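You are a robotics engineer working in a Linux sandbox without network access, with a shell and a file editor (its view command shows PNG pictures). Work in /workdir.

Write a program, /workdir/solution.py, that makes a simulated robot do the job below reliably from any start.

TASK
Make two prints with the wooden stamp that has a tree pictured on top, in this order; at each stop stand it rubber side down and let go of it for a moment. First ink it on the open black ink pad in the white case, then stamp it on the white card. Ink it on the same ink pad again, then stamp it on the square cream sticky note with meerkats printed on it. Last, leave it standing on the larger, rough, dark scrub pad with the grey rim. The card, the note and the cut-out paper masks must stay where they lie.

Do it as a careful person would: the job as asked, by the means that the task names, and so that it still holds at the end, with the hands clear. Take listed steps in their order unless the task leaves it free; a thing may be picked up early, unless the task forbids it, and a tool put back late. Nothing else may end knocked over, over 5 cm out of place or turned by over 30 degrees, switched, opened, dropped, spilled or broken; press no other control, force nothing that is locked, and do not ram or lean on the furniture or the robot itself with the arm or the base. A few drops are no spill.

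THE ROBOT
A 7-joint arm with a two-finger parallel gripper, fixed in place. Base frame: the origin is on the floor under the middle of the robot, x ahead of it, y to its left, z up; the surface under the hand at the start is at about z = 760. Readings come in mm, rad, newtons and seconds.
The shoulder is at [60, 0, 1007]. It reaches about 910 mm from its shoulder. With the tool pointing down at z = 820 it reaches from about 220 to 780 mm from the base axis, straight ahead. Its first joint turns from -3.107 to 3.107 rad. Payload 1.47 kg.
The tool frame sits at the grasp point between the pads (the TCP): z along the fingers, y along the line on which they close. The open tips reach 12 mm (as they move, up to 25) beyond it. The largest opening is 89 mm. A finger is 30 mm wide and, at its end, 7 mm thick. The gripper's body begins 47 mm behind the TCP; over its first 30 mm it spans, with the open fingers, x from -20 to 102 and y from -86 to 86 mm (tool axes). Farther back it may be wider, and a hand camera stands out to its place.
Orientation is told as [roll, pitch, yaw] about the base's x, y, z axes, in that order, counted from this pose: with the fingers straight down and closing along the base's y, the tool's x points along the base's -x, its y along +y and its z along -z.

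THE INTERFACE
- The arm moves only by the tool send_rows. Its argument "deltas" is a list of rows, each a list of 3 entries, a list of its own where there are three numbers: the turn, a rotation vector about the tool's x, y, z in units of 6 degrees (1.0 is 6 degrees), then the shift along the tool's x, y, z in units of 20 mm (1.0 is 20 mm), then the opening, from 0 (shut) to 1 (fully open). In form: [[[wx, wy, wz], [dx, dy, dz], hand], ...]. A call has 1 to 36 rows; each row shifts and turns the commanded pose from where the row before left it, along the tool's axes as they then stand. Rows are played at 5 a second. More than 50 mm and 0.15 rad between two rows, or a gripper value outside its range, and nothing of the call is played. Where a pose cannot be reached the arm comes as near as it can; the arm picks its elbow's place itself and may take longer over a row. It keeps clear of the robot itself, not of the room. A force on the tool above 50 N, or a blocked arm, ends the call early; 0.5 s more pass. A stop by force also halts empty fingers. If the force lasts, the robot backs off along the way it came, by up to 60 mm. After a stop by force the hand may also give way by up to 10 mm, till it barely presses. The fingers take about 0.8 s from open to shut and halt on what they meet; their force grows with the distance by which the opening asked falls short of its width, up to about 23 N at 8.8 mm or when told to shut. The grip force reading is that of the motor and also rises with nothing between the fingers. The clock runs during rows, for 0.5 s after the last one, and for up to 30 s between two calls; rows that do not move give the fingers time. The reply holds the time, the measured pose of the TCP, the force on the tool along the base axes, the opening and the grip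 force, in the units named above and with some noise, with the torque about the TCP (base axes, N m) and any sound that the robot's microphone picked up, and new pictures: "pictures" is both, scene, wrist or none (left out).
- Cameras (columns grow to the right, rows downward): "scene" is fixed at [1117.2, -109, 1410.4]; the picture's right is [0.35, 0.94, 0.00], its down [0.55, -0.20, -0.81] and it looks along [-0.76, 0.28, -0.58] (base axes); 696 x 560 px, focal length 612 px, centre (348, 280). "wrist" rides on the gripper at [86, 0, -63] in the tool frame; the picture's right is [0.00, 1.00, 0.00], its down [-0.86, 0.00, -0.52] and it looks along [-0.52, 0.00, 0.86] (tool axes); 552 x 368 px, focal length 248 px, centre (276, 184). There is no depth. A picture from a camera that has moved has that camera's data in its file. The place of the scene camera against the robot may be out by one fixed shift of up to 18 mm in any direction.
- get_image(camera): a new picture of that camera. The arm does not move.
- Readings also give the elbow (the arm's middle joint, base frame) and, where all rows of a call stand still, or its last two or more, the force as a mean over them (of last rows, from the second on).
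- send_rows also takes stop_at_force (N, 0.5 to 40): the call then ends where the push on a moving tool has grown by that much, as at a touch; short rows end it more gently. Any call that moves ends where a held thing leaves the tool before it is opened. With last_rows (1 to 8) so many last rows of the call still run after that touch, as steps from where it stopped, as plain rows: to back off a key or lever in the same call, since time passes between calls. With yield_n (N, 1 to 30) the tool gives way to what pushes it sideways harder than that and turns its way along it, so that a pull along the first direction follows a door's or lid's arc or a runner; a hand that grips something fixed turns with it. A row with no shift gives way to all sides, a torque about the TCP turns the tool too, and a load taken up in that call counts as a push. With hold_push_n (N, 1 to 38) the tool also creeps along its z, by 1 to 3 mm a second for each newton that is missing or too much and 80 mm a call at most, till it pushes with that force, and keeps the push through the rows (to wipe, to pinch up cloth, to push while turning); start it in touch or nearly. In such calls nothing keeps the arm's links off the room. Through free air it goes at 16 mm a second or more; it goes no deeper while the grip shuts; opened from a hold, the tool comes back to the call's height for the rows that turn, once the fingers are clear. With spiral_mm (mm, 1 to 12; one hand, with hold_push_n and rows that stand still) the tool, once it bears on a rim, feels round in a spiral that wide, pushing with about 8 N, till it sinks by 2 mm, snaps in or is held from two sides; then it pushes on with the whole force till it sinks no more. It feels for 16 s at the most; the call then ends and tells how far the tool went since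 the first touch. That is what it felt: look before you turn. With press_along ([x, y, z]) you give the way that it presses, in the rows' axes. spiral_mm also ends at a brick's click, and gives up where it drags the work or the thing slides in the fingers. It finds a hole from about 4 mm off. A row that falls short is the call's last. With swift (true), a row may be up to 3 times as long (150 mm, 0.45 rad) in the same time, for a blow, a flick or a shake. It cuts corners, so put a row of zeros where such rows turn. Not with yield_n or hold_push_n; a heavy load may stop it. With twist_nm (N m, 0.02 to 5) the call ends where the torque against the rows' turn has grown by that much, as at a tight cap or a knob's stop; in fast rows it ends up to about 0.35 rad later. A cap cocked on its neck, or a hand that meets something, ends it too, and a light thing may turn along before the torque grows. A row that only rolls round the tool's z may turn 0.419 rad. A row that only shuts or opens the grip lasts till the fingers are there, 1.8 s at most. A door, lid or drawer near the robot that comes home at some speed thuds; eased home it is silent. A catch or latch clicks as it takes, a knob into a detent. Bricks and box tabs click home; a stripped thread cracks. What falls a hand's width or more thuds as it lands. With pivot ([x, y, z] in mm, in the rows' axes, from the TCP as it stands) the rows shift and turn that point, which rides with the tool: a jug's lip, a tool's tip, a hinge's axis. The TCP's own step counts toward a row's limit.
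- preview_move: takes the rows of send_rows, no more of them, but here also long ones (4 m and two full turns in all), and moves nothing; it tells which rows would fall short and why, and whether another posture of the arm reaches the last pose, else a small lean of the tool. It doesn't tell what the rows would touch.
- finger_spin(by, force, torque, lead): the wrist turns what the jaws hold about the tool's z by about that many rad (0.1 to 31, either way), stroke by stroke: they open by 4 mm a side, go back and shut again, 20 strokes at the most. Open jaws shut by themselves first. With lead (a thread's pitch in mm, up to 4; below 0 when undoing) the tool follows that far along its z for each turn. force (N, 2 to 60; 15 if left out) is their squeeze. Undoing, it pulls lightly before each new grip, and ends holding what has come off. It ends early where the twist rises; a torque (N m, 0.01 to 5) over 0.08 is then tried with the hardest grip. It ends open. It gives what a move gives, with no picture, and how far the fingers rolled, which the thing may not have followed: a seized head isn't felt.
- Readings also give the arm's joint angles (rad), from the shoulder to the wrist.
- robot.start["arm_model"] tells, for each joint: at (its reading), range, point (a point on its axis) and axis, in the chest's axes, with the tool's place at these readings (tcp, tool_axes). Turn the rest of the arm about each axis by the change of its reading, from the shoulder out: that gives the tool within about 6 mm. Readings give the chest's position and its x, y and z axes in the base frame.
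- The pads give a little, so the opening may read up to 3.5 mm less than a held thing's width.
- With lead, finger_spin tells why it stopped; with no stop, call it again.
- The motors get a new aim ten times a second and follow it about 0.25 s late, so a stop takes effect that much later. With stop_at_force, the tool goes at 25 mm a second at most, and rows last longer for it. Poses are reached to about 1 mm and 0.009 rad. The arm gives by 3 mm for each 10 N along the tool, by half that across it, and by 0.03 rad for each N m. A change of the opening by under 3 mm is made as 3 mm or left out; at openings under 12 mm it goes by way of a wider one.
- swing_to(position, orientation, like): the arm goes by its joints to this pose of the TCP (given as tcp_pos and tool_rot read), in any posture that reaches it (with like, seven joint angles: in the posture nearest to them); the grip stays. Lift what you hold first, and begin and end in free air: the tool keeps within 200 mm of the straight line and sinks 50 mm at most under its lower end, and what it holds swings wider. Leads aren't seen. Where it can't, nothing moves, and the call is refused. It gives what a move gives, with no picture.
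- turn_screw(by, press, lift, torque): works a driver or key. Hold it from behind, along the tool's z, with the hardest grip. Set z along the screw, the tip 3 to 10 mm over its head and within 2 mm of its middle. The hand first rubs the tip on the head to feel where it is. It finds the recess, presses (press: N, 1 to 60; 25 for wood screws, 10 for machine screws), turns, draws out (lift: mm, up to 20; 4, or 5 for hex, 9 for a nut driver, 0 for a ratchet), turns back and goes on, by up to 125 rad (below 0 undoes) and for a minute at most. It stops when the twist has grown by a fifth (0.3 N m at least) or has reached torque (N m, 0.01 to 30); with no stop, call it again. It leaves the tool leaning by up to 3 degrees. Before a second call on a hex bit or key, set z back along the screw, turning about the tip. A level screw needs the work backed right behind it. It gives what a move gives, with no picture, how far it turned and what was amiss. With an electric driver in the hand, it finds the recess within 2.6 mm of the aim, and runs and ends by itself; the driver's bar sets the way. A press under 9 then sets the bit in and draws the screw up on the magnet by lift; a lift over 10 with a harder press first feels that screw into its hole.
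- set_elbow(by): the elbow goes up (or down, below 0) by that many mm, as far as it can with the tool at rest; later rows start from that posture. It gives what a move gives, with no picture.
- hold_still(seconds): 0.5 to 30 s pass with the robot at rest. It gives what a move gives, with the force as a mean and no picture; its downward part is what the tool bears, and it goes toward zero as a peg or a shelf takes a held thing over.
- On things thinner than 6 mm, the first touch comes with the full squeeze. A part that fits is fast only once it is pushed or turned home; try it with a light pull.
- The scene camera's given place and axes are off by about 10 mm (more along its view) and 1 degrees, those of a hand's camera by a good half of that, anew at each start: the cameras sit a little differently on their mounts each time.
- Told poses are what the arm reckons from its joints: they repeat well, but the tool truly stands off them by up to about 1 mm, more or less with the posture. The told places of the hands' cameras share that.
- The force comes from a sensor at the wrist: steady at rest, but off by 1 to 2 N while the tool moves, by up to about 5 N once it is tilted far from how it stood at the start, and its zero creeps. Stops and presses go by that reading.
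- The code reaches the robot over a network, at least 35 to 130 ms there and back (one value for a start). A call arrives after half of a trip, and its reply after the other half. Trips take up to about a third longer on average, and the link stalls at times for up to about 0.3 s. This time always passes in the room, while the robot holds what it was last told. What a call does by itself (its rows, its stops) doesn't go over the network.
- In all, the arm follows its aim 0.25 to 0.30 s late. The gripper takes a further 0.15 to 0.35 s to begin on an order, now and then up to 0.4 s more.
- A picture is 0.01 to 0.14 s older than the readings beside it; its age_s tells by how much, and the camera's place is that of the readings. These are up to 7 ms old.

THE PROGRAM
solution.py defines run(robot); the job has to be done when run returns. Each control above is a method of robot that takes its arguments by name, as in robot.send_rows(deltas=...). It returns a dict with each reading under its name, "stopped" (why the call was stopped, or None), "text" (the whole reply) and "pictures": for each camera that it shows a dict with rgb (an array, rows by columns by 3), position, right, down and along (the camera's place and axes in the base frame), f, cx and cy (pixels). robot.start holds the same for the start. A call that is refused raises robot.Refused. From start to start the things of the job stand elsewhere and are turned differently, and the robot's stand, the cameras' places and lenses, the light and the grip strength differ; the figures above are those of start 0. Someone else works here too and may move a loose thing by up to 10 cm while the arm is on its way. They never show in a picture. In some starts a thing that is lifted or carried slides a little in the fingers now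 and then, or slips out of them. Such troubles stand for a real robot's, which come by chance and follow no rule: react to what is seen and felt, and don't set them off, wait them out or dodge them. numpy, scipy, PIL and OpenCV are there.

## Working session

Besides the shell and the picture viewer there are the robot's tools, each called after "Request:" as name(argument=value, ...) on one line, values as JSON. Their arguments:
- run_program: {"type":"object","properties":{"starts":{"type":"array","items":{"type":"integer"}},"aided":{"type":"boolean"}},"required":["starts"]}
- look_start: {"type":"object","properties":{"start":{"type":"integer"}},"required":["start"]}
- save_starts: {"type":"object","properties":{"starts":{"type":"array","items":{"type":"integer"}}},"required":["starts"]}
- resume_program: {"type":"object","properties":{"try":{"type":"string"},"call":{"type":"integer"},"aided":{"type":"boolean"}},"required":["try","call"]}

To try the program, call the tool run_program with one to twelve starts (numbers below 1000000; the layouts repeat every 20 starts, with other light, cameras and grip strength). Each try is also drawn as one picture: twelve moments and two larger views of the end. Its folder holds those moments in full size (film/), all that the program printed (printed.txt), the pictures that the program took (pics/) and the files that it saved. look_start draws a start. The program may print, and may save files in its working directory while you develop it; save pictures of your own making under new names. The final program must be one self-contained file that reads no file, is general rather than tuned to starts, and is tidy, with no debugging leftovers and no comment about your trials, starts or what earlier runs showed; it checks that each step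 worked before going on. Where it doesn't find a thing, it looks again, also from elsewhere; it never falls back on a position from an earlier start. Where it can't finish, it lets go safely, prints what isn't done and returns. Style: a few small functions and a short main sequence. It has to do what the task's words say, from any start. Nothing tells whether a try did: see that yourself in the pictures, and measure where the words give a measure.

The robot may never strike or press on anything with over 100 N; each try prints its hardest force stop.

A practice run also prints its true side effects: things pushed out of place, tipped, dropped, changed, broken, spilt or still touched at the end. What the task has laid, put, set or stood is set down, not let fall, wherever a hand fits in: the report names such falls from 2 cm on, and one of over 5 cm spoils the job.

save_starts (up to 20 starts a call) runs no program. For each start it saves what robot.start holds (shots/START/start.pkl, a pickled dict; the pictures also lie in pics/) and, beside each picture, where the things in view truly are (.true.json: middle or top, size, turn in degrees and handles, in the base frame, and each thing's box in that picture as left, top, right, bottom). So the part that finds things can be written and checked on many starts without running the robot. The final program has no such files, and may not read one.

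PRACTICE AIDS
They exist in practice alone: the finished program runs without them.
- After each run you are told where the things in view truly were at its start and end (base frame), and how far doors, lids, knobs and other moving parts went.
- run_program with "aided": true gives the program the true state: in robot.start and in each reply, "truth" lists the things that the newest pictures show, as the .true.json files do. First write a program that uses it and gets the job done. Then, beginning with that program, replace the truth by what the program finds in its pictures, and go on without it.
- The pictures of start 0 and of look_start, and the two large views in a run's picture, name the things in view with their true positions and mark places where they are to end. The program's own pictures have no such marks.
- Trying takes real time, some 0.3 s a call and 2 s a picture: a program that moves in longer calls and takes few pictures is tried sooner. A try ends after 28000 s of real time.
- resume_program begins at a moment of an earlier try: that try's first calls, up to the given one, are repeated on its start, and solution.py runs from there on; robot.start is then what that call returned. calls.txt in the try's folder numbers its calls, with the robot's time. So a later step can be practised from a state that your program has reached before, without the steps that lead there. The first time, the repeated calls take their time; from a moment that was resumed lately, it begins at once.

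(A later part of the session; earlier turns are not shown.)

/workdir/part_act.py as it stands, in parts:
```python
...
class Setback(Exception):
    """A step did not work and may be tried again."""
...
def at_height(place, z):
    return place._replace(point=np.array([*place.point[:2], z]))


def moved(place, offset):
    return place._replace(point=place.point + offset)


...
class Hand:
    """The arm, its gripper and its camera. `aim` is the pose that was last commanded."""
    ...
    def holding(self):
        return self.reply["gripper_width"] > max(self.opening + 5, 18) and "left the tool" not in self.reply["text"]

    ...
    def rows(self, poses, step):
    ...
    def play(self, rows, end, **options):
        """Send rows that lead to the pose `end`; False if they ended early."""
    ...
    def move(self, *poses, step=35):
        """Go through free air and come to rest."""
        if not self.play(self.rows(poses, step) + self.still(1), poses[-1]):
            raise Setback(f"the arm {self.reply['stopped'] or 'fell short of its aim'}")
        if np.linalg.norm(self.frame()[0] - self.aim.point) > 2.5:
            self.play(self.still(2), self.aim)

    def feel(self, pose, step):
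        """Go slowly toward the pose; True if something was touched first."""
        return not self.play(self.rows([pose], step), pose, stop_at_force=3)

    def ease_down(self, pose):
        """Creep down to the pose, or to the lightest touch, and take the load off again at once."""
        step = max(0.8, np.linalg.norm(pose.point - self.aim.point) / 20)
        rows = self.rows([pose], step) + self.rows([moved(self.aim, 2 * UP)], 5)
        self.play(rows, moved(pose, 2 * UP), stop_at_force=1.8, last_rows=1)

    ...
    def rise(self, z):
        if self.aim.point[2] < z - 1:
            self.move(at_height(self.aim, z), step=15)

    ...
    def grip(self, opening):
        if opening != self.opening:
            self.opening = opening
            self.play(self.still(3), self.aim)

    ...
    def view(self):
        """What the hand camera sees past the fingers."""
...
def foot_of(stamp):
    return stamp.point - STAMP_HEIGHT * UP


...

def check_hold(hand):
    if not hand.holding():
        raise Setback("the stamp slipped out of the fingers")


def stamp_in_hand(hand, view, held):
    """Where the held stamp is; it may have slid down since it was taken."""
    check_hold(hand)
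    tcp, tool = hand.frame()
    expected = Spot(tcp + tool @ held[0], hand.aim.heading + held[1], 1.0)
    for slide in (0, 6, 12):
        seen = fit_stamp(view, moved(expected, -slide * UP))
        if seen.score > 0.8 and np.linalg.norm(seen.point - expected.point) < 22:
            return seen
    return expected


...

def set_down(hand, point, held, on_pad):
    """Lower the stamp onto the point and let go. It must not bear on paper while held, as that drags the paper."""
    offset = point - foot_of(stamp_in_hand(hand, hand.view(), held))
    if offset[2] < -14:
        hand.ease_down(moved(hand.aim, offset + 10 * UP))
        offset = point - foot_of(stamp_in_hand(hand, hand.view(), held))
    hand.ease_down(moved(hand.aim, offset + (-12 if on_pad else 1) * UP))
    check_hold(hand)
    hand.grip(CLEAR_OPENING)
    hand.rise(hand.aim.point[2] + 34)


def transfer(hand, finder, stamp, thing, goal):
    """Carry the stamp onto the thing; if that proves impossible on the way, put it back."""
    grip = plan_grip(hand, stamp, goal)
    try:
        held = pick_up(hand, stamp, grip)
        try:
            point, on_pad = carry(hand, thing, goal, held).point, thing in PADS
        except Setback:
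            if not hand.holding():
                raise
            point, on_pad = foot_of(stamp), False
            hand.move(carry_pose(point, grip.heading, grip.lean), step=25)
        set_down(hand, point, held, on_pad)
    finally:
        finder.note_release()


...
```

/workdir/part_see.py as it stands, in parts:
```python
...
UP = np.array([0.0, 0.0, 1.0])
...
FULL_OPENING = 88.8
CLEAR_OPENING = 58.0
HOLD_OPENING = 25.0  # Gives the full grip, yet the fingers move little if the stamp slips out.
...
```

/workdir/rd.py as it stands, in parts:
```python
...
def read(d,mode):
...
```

Request:
resume_program(try="038_start3007", call=65, aided=true)

```text
start 3007: the program ran to its end; ended at 106 s after 21 calls; force stops 0; side effects: card was pushed out of place; mask was pushed out of place; tree stamp is still touched; picture: runs/039_start3007/film.png
truly, at the start (base frame, mm): wooden tree stamp middle [408.0, 126.0, 772.0], turned 59.0 degrees; black ink pad middle [693.0, 238.0, 777.0], turned -84.0 degrees; white stamped card middle [559.0, 455.0, 763.0], its own corners [[508.0, 519.0, 763.0], [508.0, 392.0, 763.0], [610.0, 392.0, 763.0], [610.0, 519.0, 763.0]], 100% lying open; stamped sticky note middle [538.0, 307.0, 765.0], its own corners [[500.0, 345.0, 763.0], [501.0, 269.0, 763.0], [576.0, 269.0, 768.0], [575.0, 345.0, 768.0]], 100% lying open; stamp scrub pad middle [321.0, 367.0, 767.0], turned -61.0 degrees; cream card middle [515.0, -60.0, 760.0], its own corners [[475.0, -10.0, 760.0], [481.0, -114.0, 760.0], [555.0, -111.0, 760.0], [549.0, -6.0, 760.0]], 100% lying open; lid of the red ink pad middle [647.0, -50.0, 777.0], turned to -0.0 degrees (shut 0.0, open 170.0); red ink pad middle [650.0, -50.0, 767.0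], turned -90.0 degrees; blue card middle [510.0, -200.0, 760.0], its own corners [[477.0, -145.0, 760.0], [469.0, -250.0, 760.0], [543.0, -255.0, 760.0], [551.0, -150.0, 760.0]], 100% lying open; curled spare mask middle [510.0, 205.0, 764.0], its own corners [[495.0, 239.0, 763.0], [496.0, 171.0, 763.0], [534.0, 193.0, 767.0], [537.0, 204.0, 767.0]], 100% lying open; lid of the blue ink pad middle [647.0, -200.0, 777.0], turned to -0.0 degrees (shut 0.0, open 170.0); blue ink pad middle [650.0, -200.0, 767.0], turned -90.0 degrees; curled spare mask middle [581.0, 231.0, 764.0], its own corners [[574.0, 268.0, 764.0], [558.0, 203.0, 764.0], [603.0, 214.0, 766.0], [608.0, 224.0, 766.0]], 100% lying open; ink pad lid middle [693.0, 238.0, 767.0], turned -84.0 degrees; pink card middle [515.0, -345.0, 760.0], its own corners [[476.0, -294.0, 760.0], [480.0, -399.0, 760.0], [554.0, -396.0, 760.0], [550.0, -291.0, 760.0]], 100% lying open; wooden sun stamp middle [825.0, -20.0, 772.0], turned -86.0 degrees
truly, at the end (base frame, mm): wooden tree stamp middle [556.0, 457.0, 778.0], turned -1.0 degrees; black ink pad middle [693.0, 237.0, 777.0], turned -83.0 degrees; white stamped card middle [559.0, 534.0, 763.0], its own corners [[505.0, 595.0, 763.0], [511.0, 468.0, 763.0], [613.0, 473.0, 763.0], [607.0, 600.0, 763.0]], 100% lying open; stamped sticky note middle [538.0, 307.0, 765.0], its own corners [[500.0, 345.0, 763.0], [501.0, 269.0, 763.0], [576.0, 269.0, 768.0], [575.0, 345.0, 768.0]], 100% lying open; stamp scrub pad middle [321.0, 367.0, 767.0], turned -61.0 degrees; flat meerkat mask middle [525.0, 495.0, 764.0], its own corners [[510.0, 529.0, 764.0], [513.0, 461.0, 763.0], [551.0, 485.0, 764.0], [553.0, 496.0, 764.0]], 100% lying open; grid paper pad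 middle [617.0, 379.0, 761.0], turned -90.0 degrees; meerkat stamp middle [692.0, 494.0, 783.0], turned -87.0 degrees; large acrylic block middle [698.0, 489.0, 771.0], turned -86.0 degrees; curled spare mask middle [581.0, 231.0, 764.0], its own corners [[574.0, 268.0, 764.0], [559.0, 203.0, 764.0], [603.0, 214.0, 766.0], [608.0, 224.0, 766.0]], 100% lying open; curled spare mask middle [510.0, 205.0, 764.0], its own corners [[495.0, 239.0, 763.0], [496.0, 171.0, 763.0], [534.0, 193.0, 767.0], [537.0, 204.0, 767.0]], 100% lying open; ink pad lid middle [693.0, 238.0, 767.0], turned -84.0 degrees
truly, parts that move: lid of the red ink pad turns from 0 (shut) to 170 (open) degrees: -0 at the start, -0 to -0 on the way, -0 at the end; lid of the blue ink pad turns from 0 (shut) to 170 (open) degrees: -0 at the start, -0 to -0 on the way, -0 at the end
before 91.7 [554.1, 457.5, 811.8] 35.6 [0.5, -0.4, 0.4]  True [([556.0, 457.0, 778.0], 3), ([557.0, 481.0, 763.0], None)]
down 93.2 [554.1, 457.4, 811.5] 35.6 [0.0, -0.4, 0.3]  False [([556.0, 457.0, 778.0], 3), ([557.0, 481.0, 763.0], None)]
down 94.6 [554.1, 457.4, 810.4] 35.6 [-0.1, -0.2, 0.5]  False [([556.0, 457.0, 777.0], 3), ([557.0, 481.0, 763.0], None)]
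down 96.1 [554.2, 457.4, 810.4] 35.6 [-0.3, -0.3, 0.6]  False [([556.0, 457.0, 777.0], 3), ([557.0, 481.0, 763.0], None)]
down 97.5 [554.2, 457.3, 810.0] 35.6 [0.0, -0.8, 2.5]  False [([556.0, 456.0, 776.0], 3), ([558.0, 501.0, 763.0], None)]
down 99.0 [554.0, 457.1, 809.7] 35.6 [-0.4, -0.6, 2.2]  False [([556.0, 457.0, 776.0], 3), ([559.0, 534.0, 763.0], None)]
down 100.4 [554.0, 457.1, 809.7] 35.6 [0.0, -0.4, 3.3]  False [([556.0, 457.0, 776.0], 3), ([559.0, 534.0, 763.0], None)]
down 101.9 [554.0, 457.2, 809.7] 35.6 [0.1, -0.6, 3.2]  False [([556.0, 457.0, 776.0], 3), ([559.0, 534.0, 763.0], None)]
stay 103.3 [554.0, 457.2, 809.7] 35.6 [0.3, -0.4, 3.4]  False [([556.0, 457.0, 776.0], 3), ([559.0, 534.0, 763.0], None)]
stay 104.8 [554.0, 457.2, 809.7] 35.6 [0.0, -0.3, 3.2]  False [([556.0, 457.0, 776.0], 3), ([559.0, 534.0, 763.0], None)]
up 106.2 [553.6, 457.4, 811.3] 35.6 [0.1, -0.2, 0.8]  False [([556.0, 457.0, 778.0], 3), ([559.0, 534.0, 763.0], None)]
```

```bash
cd /workdir && cat > part_p3.py <<'E'

def run(robot):
    hand = Hand(robot); hand.opening = HOLD_OPENING
    def card():
        r = robot.get_image(camera='wrist')
        s = {t['name']: t for t in r['truth']}
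        return np.array(s['white stamped card']['centre']), s['wooden tree stamp']['tilt']
    z0 = hand.aim.point[2]
    for step, force, back in ((4, 2.5, 2), (0.8, 1.8, 2), (4, 1.5, 6), (2, 1.2, 6), (0.8, 0.8, 6), (4, 2.5, 2)):
        c0, tilt = card()
        hand.move(hand.aim._replace(point=np.array([c0[0] - 3, c0[1] - 15, z0 + 9])), step=10)
        t0 = hand.reply['time']
        pose = at_height(hand.aim, z0 - 10)
        hand.play(hand.rows([pose], step) + hand.rows([moved(hand.aim, back * UP)], 10), moved(pose, back * UP), stop_at_force=force, last_rows=1)
        c1, tilt1 = card()
        print(step, force, back, 'shift', c1 - c0, 'tilt', tilt, tilt1, 'z', hand.reply['tcp_pos'][2], 't %.1f' % (hand.reply['time'] - t0), hand.reply['text'].split('\n')[-1][:150])
E
cat part_see.py part_act.py part_p3.py > solution.py
```

```text
(no output)
```

Request:
resume_program(try="038_start3007", call=65, aided=true)

```text
start 3007: the program ran to its end; ended at 118 s after 24 calls; force stops 0; side effects: card was pushed out of place; mask was pushed out of place; tree stamp is still touched; picture: runs/040_start3007/film.png
truly, at the start (base frame, mm): wooden tree stamp middle [408.0, 126.0, 772.0], turned 59.0 degrees; black ink pad middle [693.0, 238.0, 777.0], turned -84.0 degrees; white stamped card middle [559.0, 455.0, 763.0], its own corners [[508.0, 519.0, 763.0], [508.0, 392.0, 763.0], [610.0, 392.0, 763.0], [610.0, 519.0, 763.0]], 100% lying open; stamped sticky note middle [538.0, 307.0, 765.0], its own corners [[500.0, 345.0, 763.0], [501.0, 269.0, 763.0], [576.0, 269.0, 768.0], [575.0, 345.0, 768.0]], 100% lying open; stamp scrub pad middle [321.0, 367.0, 767.0], turned -61.0 degrees; cream card middle [515.0, -60.0, 760.0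], its own corners [[475.0, -10.0, 760.0], [481.0, -114.0, 760.0], [555.0, -111.0, 760.0], [549.0, -6.0, 760.0]], 100% lying open; lid of the red ink pad middle [647.0, -50.0, 777.0], turned to -0.0 degrees (shut 0.0, open 170.0); red ink pad middle [650.0, -50.0, 767.0], turned -90.0 degrees; blue card middle [510.0, -200.0, 760.0], its own corners [[477.0, -145.0, 760.0], [469.0, -250.0, 760.0], [543.0, -255.0, 760.0], [551.0, -150.0, 760.0]], 100% lying open; curled spare mask middle [510.0, 205.0, 764.0], its own corners [[495.0, 239.0, 763.0], [496.0, 171.0, 763.0], [534.0, 193.0, 767.0], [537.0, 204.0, 767.0]], 100% lying open; lid of the blue ink pad middle [647.0, -200.0, 777.0], turned to -0.0 degrees (shut 0.0, open 170.0); blue ink pad middle [650.0, -200.0, 767.0], turned -90.0 degrees; curled spare mask middle [581.0, 231.0, 764.0], its own corners [[574.0, 268.0, 764.0], [558.0, 203.0, 764.0], [603.0, 214.0, 766.0], [608.0, 224.0, 766.0]], 100% lying open; ink pad lid middle [693.0, 238.0, 767.0], turned -84.0 degrees; pink card middle [515.0, -345.0, 760.0], its own corners [[476.0, -294.0, 760.0], [480.0, -399.0, 760.0], [554.0, -396.0, 760.0], [550.0, -291.0, 760.0]], 100% lying open; wooden sun stamp middle [825.0, -20.0, 772.0], turned -86.0 degrees
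truly, at the end (base frame, mm): wooden tree stamp middle [559.0, 524.0, 778.0], turned 0.0 degrees; black ink pad middle [693.0, 237.0, 777.0], turned -83.0 degrees; white stamped card middle [561.0, 565.0, 763.0], its own corners [[508.0, 627.0, 763.0], [512.0, 500.0, 763.0], [614.0, 503.0, 763.0], [610.0, 630.0, 763.0]], 100% lying open; stamped sticky note middle [538.0, 307.0, 765.0], its own corners [[500.0, 345.0, 763.0], [501.0, 269.0, 763.0], [576.0, 269.0, 768.0], [575.0, 345.0, 768.0]], 100% lying open; stamp scrub pad middle [321.0, 367.0, 767.0], turned -61.0 degrees; flat meerkat mask middle [527.0, 528.0, 764.0], its own corners [[511.0, 561.0, 764.0], [513.0, 494.0, 763.0], [552.0, 516.0, 764.0], [554.0, 527.0, 764.0]], 100% lying open; meerkat stamp middle [692.0, 494.0, 783.0], turned -87.0 degrees; large acrylic block middle [698.0, 489.0, 771.0], turned -86.0 degrees; grid paper pad middle [617.0, 379.0, 761.0], turned -90.0 degrees; curled spare mask middle [581.0, 231.0, 764.0], its own corners [[574.0, 268.0, 764.0], [559.0, 203.0, 764.0], [603.0, 214.0, 766.0], [608.0, 224.0, 766.0]], 100% lying open; ink pad lid middle [693.0, 238.0, 767.0], turned -84.0 degrees; curled spare mask middle [510.0, 205.0, 764.0], its own corners [[495.0, 239.0, 763.0], [496.0, 171.0, 763.0], [534.0, 193.0, 767.0], [537.0, 204.0, 767.0]], 100% lying open
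truly, parts that move: lid of the red ink pad turns from 0 (shut) to 170 (open) degrees: -0 at the start, -0 to -0 on the way, -0 at the end; lid of the blue ink pad turns from 0 (shut) to 170 (open) degrees: -0 at the start, -0 to -0 on the way, -0 at the end
4 2.5 2 shift [ 1. 18.  0.] tilt 3 3 z 811.9 t 2.3 chest axes: [[1.0, 0.0, 0.0], [0.0, 1.0, 0.0], [0.0, 0.0, 1.0]]
0.8 1.8 2 shift [0. 0. 0.] tilt 3 3 z 811.4 t 4.6 chest axes: [[1.0, 0.0, 0.0], [0.0, 1.0, 0.0], [0.0, 0.0, 1.0]]
4 1.5 6 shift [ 1. 21.  0.] tilt 3 2 z 815.5 t 2.3 chest axes: [[1.0, 0.0, 0.0], [0.0, 1.0, 0.0], [0.0, 0.0, 1.0]]
2 1.2 6 shift [ 1. 20.  0.] tilt 2 2 z 815.1 t 3.1 chest axes: [[1.0, 0.0, 0.0], [0.0, 1.0, 0.0], [0.0, 0.0, 1.0]]
0.8 0.8 6 shift [0. 0. 0.] tilt 2 2 z 817.2 t 4.0 chest axes: [[1.0, 0.0, 0.0], [0.0, 1.0, 0.0], [0.0, 0.0, 1.0]]
4 2.5 2 shift [ 1. 25.  0.] tilt 2 2 z 811.5 t 2.3 chest axes: [[1.0, 0.0, 0.0], [0.0, 1.0, 0.0], [0.0, 0.0, 1.0]]
```

```bash
cd /workdir && sed -i 's/for step, force, back in .*/for step, force, back in ((0.8,1.8,2),(0.8,1.8,2),(0.6,1.5,2),(0.8,1.3,2),(0.6,1.8,2),(0.8,1.8,2),(0.6,1.3,3),(0.8,1.3,3),(0.8,1.8,2),(0.6,1.5,2),(1.1,1.8,2),(1.1,1.3,2)):/; s/z0 + 9\]/z0 + 5]/; s/z0 - 10)/z0 - 8)/; s/hand.reply\[.text.\].split(.\\n.)\[-1\]\[:150\]/"a touch" in hand.reply["text"]/' part_p3.py && tail -9 part_p3.py && cat part_see.py part_act.py part_p3.py > solution.py
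```

```text
    z0 = hand.aim.point[2]
    for step, force, back in ((0.8,1.8,2),(0.8,1.8,2),(0.6,1.5,2),(0.8,1.3,2),(0.6,1.8,2),(0.8,1.8,2),(0.6,1.3,3),(0.8,1.3,3),(0.8,1.8,2),(0.6,1.5,2),(1.1,1.8,2),(1.1,1.3,2)):
        c0, tilt = card()
        hand.move(hand.aim._replace(point=np.array([c0[0] - 3, c0[1] - 15, z0 + 5])), step=10)
        t0 = hand.reply['time']
        pose = at_height(hand.aim, z0 - 8)
        hand.play(hand.rows([pose], step) + hand.rows([moved(hand.aim, back * UP)], 10), moved(pose, back * UP), stop_at_force=force, last_rows=1)
        c1, tilt1 = card()
        print(step, force, back, 'shift', c1 - c0, 'tilt', tilt, tilt1, 'z', hand.reply['tcp_pos'][2], 't %.1f' % (hand.reply['time'] - t0), "a touch" in hand.reply["text"])
```

Request:
resume_program(try="038_start3007", call=65, aided=true)

```text
start 3007: the program crashed; ended at 140 s after 38 calls; force stops 0; side effects: card was pushed out of place; mask was pushed out of place; tree stamp is still touched; picture: runs/041_start3007/film.png
truly, at the start (base frame, mm): wooden tree stamp middle [408.0, 126.0, 772.0], turned 59.0 degrees; black ink pad middle [693.0, 238.0, 777.0], turned -84.0 degrees; white stamped card middle [559.0, 455.0, 763.0], its own corners [[508.0, 519.0, 763.0], [508.0, 392.0, 763.0], [610.0, 392.0, 763.0], [610.0, 519.0, 763.0]], 100% lying open; stamped sticky note middle [538.0, 307.0, 765.0], its own corners [[500.0, 345.0, 763.0], [501.0, 269.0, 763.0], [576.0, 269.0, 768.0], [575.0, 345.0, 768.0]], 100% lying open; stamp scrub pad middle [321.0, 367.0, 767.0], turned -61.0 degrees; cream card middle [515.0, -60.0, 760.0], its own corners [[475.0, -10.0, 760.0], [481.0, -114.0, 760.0], [555.0, -111.0, 760.0], [549.0, -6.0, 760.0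]], 100% lying open; lid of the red ink pad middle [647.0, -50.0, 777.0], turned to -0.0 degrees (shut 0.0, open 170.0); red ink pad middle [650.0, -50.0, 767.0], turned -90.0 degrees; blue card middle [510.0, -200.0, 760.0], its own corners [[477.0, -145.0, 760.0], [469.0, -250.0, 760.0], [543.0, -255.0, 760.0], [551.0, -150.0, 760.0]], 100% lying open; curled spare mask middle [510.0, 205.0, 764.0], its own corners [[495.0, 239.0, 763.0], [496.0, 171.0, 763.0], [534.0, 193.0, 767.0], [537.0, 204.0, 767.0]], 100% lying open; lid of the blue ink pad middle [647.0, -200.0, 777.0], turned to -0.0 degrees (shut 0.0, open 170.0); blue ink pad middle [650.0, -200.0, 767.0], turned -90.0 degrees; curled spare mask middle [581.0, 231.0, 764.0], its own corners [[574.0, 268.0, 764.0], [558.0, 203.0, 764.0], [603.0, 214.0, 766.0], [608.0, 224.0, 766.0]], 100% lying open; ink pad lid middle [693.0, 238.0, 767.0], turned -84.0 degrees; pink card middle [515.0, -345.0, 760.0], its own corners [[476.0, -294.0, 760.0], [480.0, -399.0, 760.0], [554.0, -396.0, 760.0], [550.0, -291.0, 760.0]], 100% lying open; wooden sun stamp middle [825.0, -20.0, 772.0], turned -86.0 degrees
truly, at the end (base frame, mm): wooden tree stamp middle [561.0, 577.0, 781.0], turned -1.0 degrees; black ink pad middle [693.0, 237.0, 777.0], turned -83.0 degrees; white stamped card middle [562.0, 599.0, 763.0], its own corners [[506.0, 657.0, 762.0], [517.0, 531.0, 763.0], [618.0, 540.0, 764.0], [607.0, 667.0, 762.0]], 100% lying open; stamped sticky note middle [538.0, 307.0, 765.0], its own corners [[500.0, 345.0, 763.0], [501.0, 269.0, 763.0], [576.0, 269.0, 768.0], [575.0, 345.0, 768.0]], 100% lying open; stamp scrub pad middle [321.0, 367.0, 767.0], turned -61.0 degrees; flat meerkat mask middle [530.0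, 559.0, 764.0], its own corners [[513.0, 592.0, 764.0], [519.0, 525.0, 763.0], [556.0, 549.0, 764.0], [557.0, 561.0, 764.0]], 100% lying open; meerkat stamp middle [692.0, 494.0, 783.0], turned -87.0 degrees; large acrylic block middle [698.0, 489.0, 771.0], turned -86.0 degrees; grid paper pad middle [617.0, 379.0, 761.0], turned -90.0 degrees; curled spare mask middle [581.0, 231.0, 764.0], its own corners [[574.0, 268.0, 764.0], [559.0, 203.0, 764.0], [603.0, 214.0, 766.0], [608.0, 224.0, 766.0]], 100% lying open; ink pad lid middle [693.0, 238.0, 767.0], turned -84.0 degrees; curled spare mask middle [510.0, 205.0, 764.0], its own corners [[495.0, 239.0, 763.0], [496.0, 171.0, 763.0], [534.0, 193.0, 767.0], [537.0, 204.0, 767.0]], 100% lying open
truly, parts that move: lid of the red ink pad turns from 0 (shut) to 170 (open) degrees: -0 at the start, -0 to -0 on the way, -0 at the end; lid of the blue ink pad turns from 0 (shut) to 170 (open) degrees: -0 at the start, -0 to -0 on the way, -0 at the end
0.8 1.8 2 shift [ 1. 19.  0.] tilt 3 3 z 811.9 t 3.9 True
0.8 1.8 2 shift [ 1. 29.  0.] tilt 3 3 z 812.0 t 3.9 True
0.6 1.5 2 shift [ 1. 23.  0.] tilt 3 3 z 812.2 t 4.1 True
0.8 1.3 2 shift [1. 8. 0.] tilt 3 3 z 811.8 t 3.7 True
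0.6 1.8 2 shift [0. 1. 0.] tilt 3 3 z 811.6 t 4.5 True
0.8 1.8 2 shift [0. 0. 0.] tilt 3 3 z 811.4 t 3.8 True
0.6 1.3 3 shift [0. 9. 0.] tilt 3 3 z 813.0 t 4.1 True
0.8 1.3 3 shift [0. 8. 0.] tilt 3 3 z 812.7 t 3.7 True
0.8 1.8 2 shift [ 1. 21.  0.] tilt 3 3 z 811.9 t 3.9 True
Traceback (most recent call last):
  File "solution.py", line 907, in run
    hand.move(hand.aim._replace(point=np.array([c0[0] - 3, c0[1] - 15, z0 + 5])), step=10)
    ~~~~~~~~~^^^^^^^^^^^^^^^^^^^^^^^^^^^^^^^^^^^^^^^^^^^^^^^^^^^^^^^^^^^^^^^^^^^^^^^^^^^^^
  File "solution.py", line 424, in move
    raise Setback(f"the arm {self.reply['stopped'] or 'fell short of its aim'}")
<run_path>.Setback: the arm fell short of its aim
```

```bash
cd /workdir && cat > part_p3.py <<'E'

import re
def run(robot):
    hand = Hand(robot); hand.opening = HOLD_OPENING
    def card():
        r = robot.get_image(camera='wrist')
        s = {t['name']: t for t in r['truth']}
        return np.array(s['white stamped card']['centre']), s['wooden tree stamp']['tilt']
    z0 = hand.aim.point[2]
    row = lambda: (re.search(r'a touch in row (\d+)', hand.reply['text']) or [0, '-'])[1]
    for step, force in ((0.8, 0.5), (0.8, 0.7), (0.8, 0.9), (1.5, 0.7), (1.5, 0.9)):
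        out = []
        for i in range(4):
            hand.move(at_height(hand.aim, z0 + 22), step=10)
            pose = at_height(hand.aim, z0 + 3)
            hand.play(hand.rows([pose], step) + hand.rows([moved(hand.aim, 2 * UP)], 10), moved(pose, 2 * UP), stop_at_force=force, last_rows=1)
            out.append(row())
        print('air', step, force, out)
    for step, force in ((0.8, 0.9),) * 4 + ((0.8, 0.7),) * 3 + ((0.8, 0.5),) * 2 + ((1.5, 0.7),) * 2:
        c0, tilt = card()
        if c0[1] > 570: break
        hand.move(hand.aim._replace(point=np.array([c0[0] - 3, c0[1] - 15, z0 + 5])), step=10)
        pose = at_height(hand.aim, z0 - 8)
        hand.play(hand.rows([pose], step) + hand.rows([moved(hand.aim, 2 * UP)], 10), moved(pose, 2 * UP), stop_at_force=force, last_rows=1)
        c1, tilt1 = card()
        print(step, force, 'shift', c1 - c0, 'tilt', tilt1, 'z', hand.reply['tcp_pos'][2], row())
E
cat part_see.py part_act.py part_p3.py > solution.py
```

```text
(no output)
```

Request:
resume_program(try="038_start3007", call=65, aided=true)

```text
start 3007: the program ran to its end; ended at 240 s after 87 calls; force stops 0; side effects: tree stamp is still touched; picture: runs/042_start3007/film.png
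truly, at the start (base frame, mm): wooden tree stamp middle [408.0, 126.0, 772.0], turned 59.0 degrees; black ink pad middle [693.0, 238.0, 777.0], turned -84.0 degrees; white stamped card middle [559.0, 455.0, 763.0], its own corners [[508.0, 519.0, 763.0], [508.0, 392.0, 763.0], [610.0, 392.0, 763.0], [610.0, 519.0, 763.0]], 100% lying open; stamped sticky note middle [538.0, 307.0, 765.0], its own corners [[500.0, 345.0, 763.0], [501.0, 269.0, 763.0], [576.0, 269.0, 768.0], [575.0, 345.0, 768.0]], 100% lying open; stamp scrub pad middle [321.0, 367.0, 767.0], turned -61.0 degrees; cream card middle [515.0, -60.0, 760.0], its own corners [[475.0, -10.0, 760.0], [481.0, -114.0, 760.0], [555.0, -111.0, 760.0], [549.0, -6.0, 760.0]], 100% lying open; lid of the red ink pad middle [647.0, -50.0, 777.0], turned to -0.0 degrees (shut 0.0, open 170.0); red ink pad middle [650.0, -50.0, 767.0], turned -90.0 degrees; blue card middle [510.0, -200.0, 760.0], its own corners [[477.0, -145.0, 760.0], [469.0, -250.0, 760.0], [543.0, -255.0, 760.0], [551.0, -150.0, 760.0]], 100% lying open; curled spare mask middle [510.0, 205.0, 764.0], its own corners [[495.0, 239.0, 763.0], [496.0, 171.0, 763.0], [534.0, 193.0, 767.0], [537.0, 204.0, 767.0]], 100% lying open; lid of the blue ink pad middle [647.0, -200.0, 777.0], turned to -0.0 degrees (shut 0.0, open 170.0); blue ink pad middle [650.0, -200.0, 767.0], turned -90.0 degrees; curled spare mask middle [581.0, 231.0, 764.0], its own corners [[574.0, 268.0, 764.0], [558.0, 203.0, 764.0], [603.0, 214.0, 766.0], [608.0, 224.0, 766.0]], 100% lying open; ink pad lid middle [693.0, 238.0, 767.0], turned -84.0 degrees; pink card middle [515.0, -345.0, 760.0], its own corners [[476.0, -294.0, 760.0], [480.0, -399.0, 760.0], [554.0, -396.0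, 760.0], [550.0, -291.0, 760.0]], 100% lying open; wooden sun stamp middle [825.0, -20.0, 772.0], turned -86.0 degrees
truly, at the end (base frame, mm): wooden tree stamp middle [557.0, 485.0, 778.0], turned 0.0 degrees; black ink pad middle [693.0, 237.0, 777.0], turned -83.0 degrees; white stamped card middle [558.0, 501.0, 763.0], its own corners [[502.0, 560.0, 763.0], [513.0, 433.0, 763.0], [614.0, 442.0, 763.0], [603.0, 569.0, 763.0]], 100% lying open; stamped sticky note middle [538.0, 307.0, 765.0], its own corners [[500.0, 345.0, 763.0], [501.0, 269.0, 763.0], [576.0, 269.0, 768.0], [575.0, 345.0, 768.0]], 100% lying open; stamp scrub pad middle [321.0, 367.0, 767.0], turned -61.0 degrees; flat meerkat mask middle [526.0, 461.0, 764.0], its own corners [[509.0, 494.0, 764.0], [515.0, 427.0, 763.0], [552.0, 452.0, 764.0], [553.0, 463.0, 764.0]], 100% lying open; grid paper pad middle [617.0, 379.0, 761.0], turned -90.0 degrees; meerkat stamp middle [692.0, 494.0, 783.0], turned -87.0 degrees; large acrylic block middle [698.0, 489.0, 771.0], turned -86.0 degrees; curled spare mask middle [581.0, 231.0, 764.0], its own corners [[574.0, 268.0, 764.0], [559.0, 203.0, 764.0], [603.0, 214.0, 766.0], [608.0, 224.0, 766.0]], 100% lying open; ink pad lid middle [693.0, 238.0, 767.0], turned -84.0 degrees; curled spare mask middle [510.0, 205.0, 764.0], its own corners [[495.0, 239.0, 763.0], [496.0, 171.0, 763.0], [534.0, 193.0, 767.0], [537.0, 204.0, 767.0]], 100% lying open
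truly, parts that move: lid of the red ink pad turns from 0 (shut) to 170 (open) degrees: -0 at the start, -0 to -0 on the way, -0 at the end; lid of the blue ink pad turns from 0 (shut) to 170 (open) degrees: -0 at the start, -0 to -0 on the way, -0 at the end
air 0.8 0.5 ['5', '6', '4', '4']
air 0.8 0.7 ['-', '12', '4', '-']
air 0.8 0.9 ['-', '-', '-', '-']
air 1.5 0.7 ['-', '10', '12', '3']
air 1.5 0.9 ['-', '-', '-', '-']
0.8 0.9 shift [0. 0. 0.] tilt 3 z 811.7 12
0.8 0.9 shift [0. 0. 0.] tilt 3 z 811.6 12
0.8 0.9 shift [0. 0. 0.] tilt 3 z 811.9 11
0.8 0.9 shift [0. 0. 0.] tilt 3 z 811.7 12
0.8 0.7 shift [1. 8. 0.] tilt 3 z 812.0 12
0.8 0.7 shift [0. 0. 0.] tilt 3 z 811.6 12
0.8 0.7 shift [0. 4. 0.] tilt 3 z 811.7 12
0.8 0.5 shift [0. 0. 0.] tilt 3 z 819.8 2
0.8 0.5 shift [0. 0. 0.] tilt 3 z 815.9 6
1.5 0.7 shift [0. 8. 0.] tilt 3 z 811.9 7
1.5 0.7 shift [0. 0. 0.] tilt 3 z 811.4 7
```

```bash
cd /workdir && python - <<'E'
s=open('part_act.py').read()
def rep(a,b):
    global s
    assert s.count(a)==1,(a,s.count(a)); s=s.replace(a,b)
rep("step = max(0.8, np.linalg.norm(pose.point - self.aim.point) / 20)","step = max(1, np.linalg.norm(pose.point - self.aim.point) / 30)")
rep("stop_at_force=1.8, last_rows=1","stop_at_force=1, last_rows=1")
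rep('''def check_hold(hand):
    if not hand.holding():
        raise Setback("the stamp slipped out of the fingers")


''','')
rep('''taken."""
    check_hold(hand)
''','''taken."""
    if not hand.holding():
        raise Setback("the stamp slipped out of the fingers")
''')
a=s.index("def set_down("); b=s.index("def transfer(")
s=s[:a]+'''def way_down(hand, point, held):
    """From the foot of the held stamp to the point, as seen now."""
    return point - foot_of(stamp_in_hand(hand, hand.view(), held))


def set_down(hand, point, held, on_pad):
    """Lower the stamp onto the point and let go. It must not bear on paper while held, as that drags the paper."""
    way = way_down(hand, point, held)
    if way[2] < -32:
        hand.feel(moved(hand.aim, way + 22 * UP), 5)
        way = way_down(hand, point, held)
    for _ in range(3):
        hand.ease_down(moved(hand.aim, way + (-12 if on_pad else 1) * UP))
        way = way_down(hand, point, held)
        if way[2] > -6:
            break
    hand.grip(CLEAR_OPENING)
    hand.rise(hand.aim.point[2] + 34)


'''+s[b:]
open('part_act.py','w').write(s)
E
cat > part_drop2.py <<'E'

_play1, _set1, _st = Hand.play, set_down, {}
def set_down(hand, point, held, on_pad):
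    _st['armed'] = not on_pad and _st.setdefault('n', 0) < 2
    _set1(hand, point, held, on_pad)
def _pl(self, rows, end, **o):
    if o.get('last_rows') and _st.get('armed') and len(rows) > 17:
        at = int(_st['rng'].integers(0, 13)); _st['n'] += 1; _st['armed'] = False
        rows = [list(r) for r in rows]
        rows[at][2] = rows[at + 1][2] = 45 / FULL_OPENING
        ok = _play1(self, rows, end, **o)
        r = self.robot.get_image(camera='wrist')
        print('DROP at', at, self.reply['tcp_pos'], self.reply['gripper_width'], (self.reply['stopped'] or '')[:24], 'a touch' in self.reply['text'],
              [(t['name'][:12], t['centre'], t.get('tilt')) for t in r['truth'] if t['name'] in ('wooden tree stamp', 'white stamped card', 'stamped sticky note')])
        return ok
    return _play1(self, rows, end, **o)
Hand.play = _pl
_run2 = run
def run(robot):
    _st.clear(); _st['rng'] = np.random.default_rng(int(robot.start['pictures']['scene']['rgb'].sum()))
    _run2(robot)
E
cat part_see.py part_act.py part_dev.py part_drop2.py > solution.py && python -m py_compile solution.py && echo ok
```

```text
ok
```

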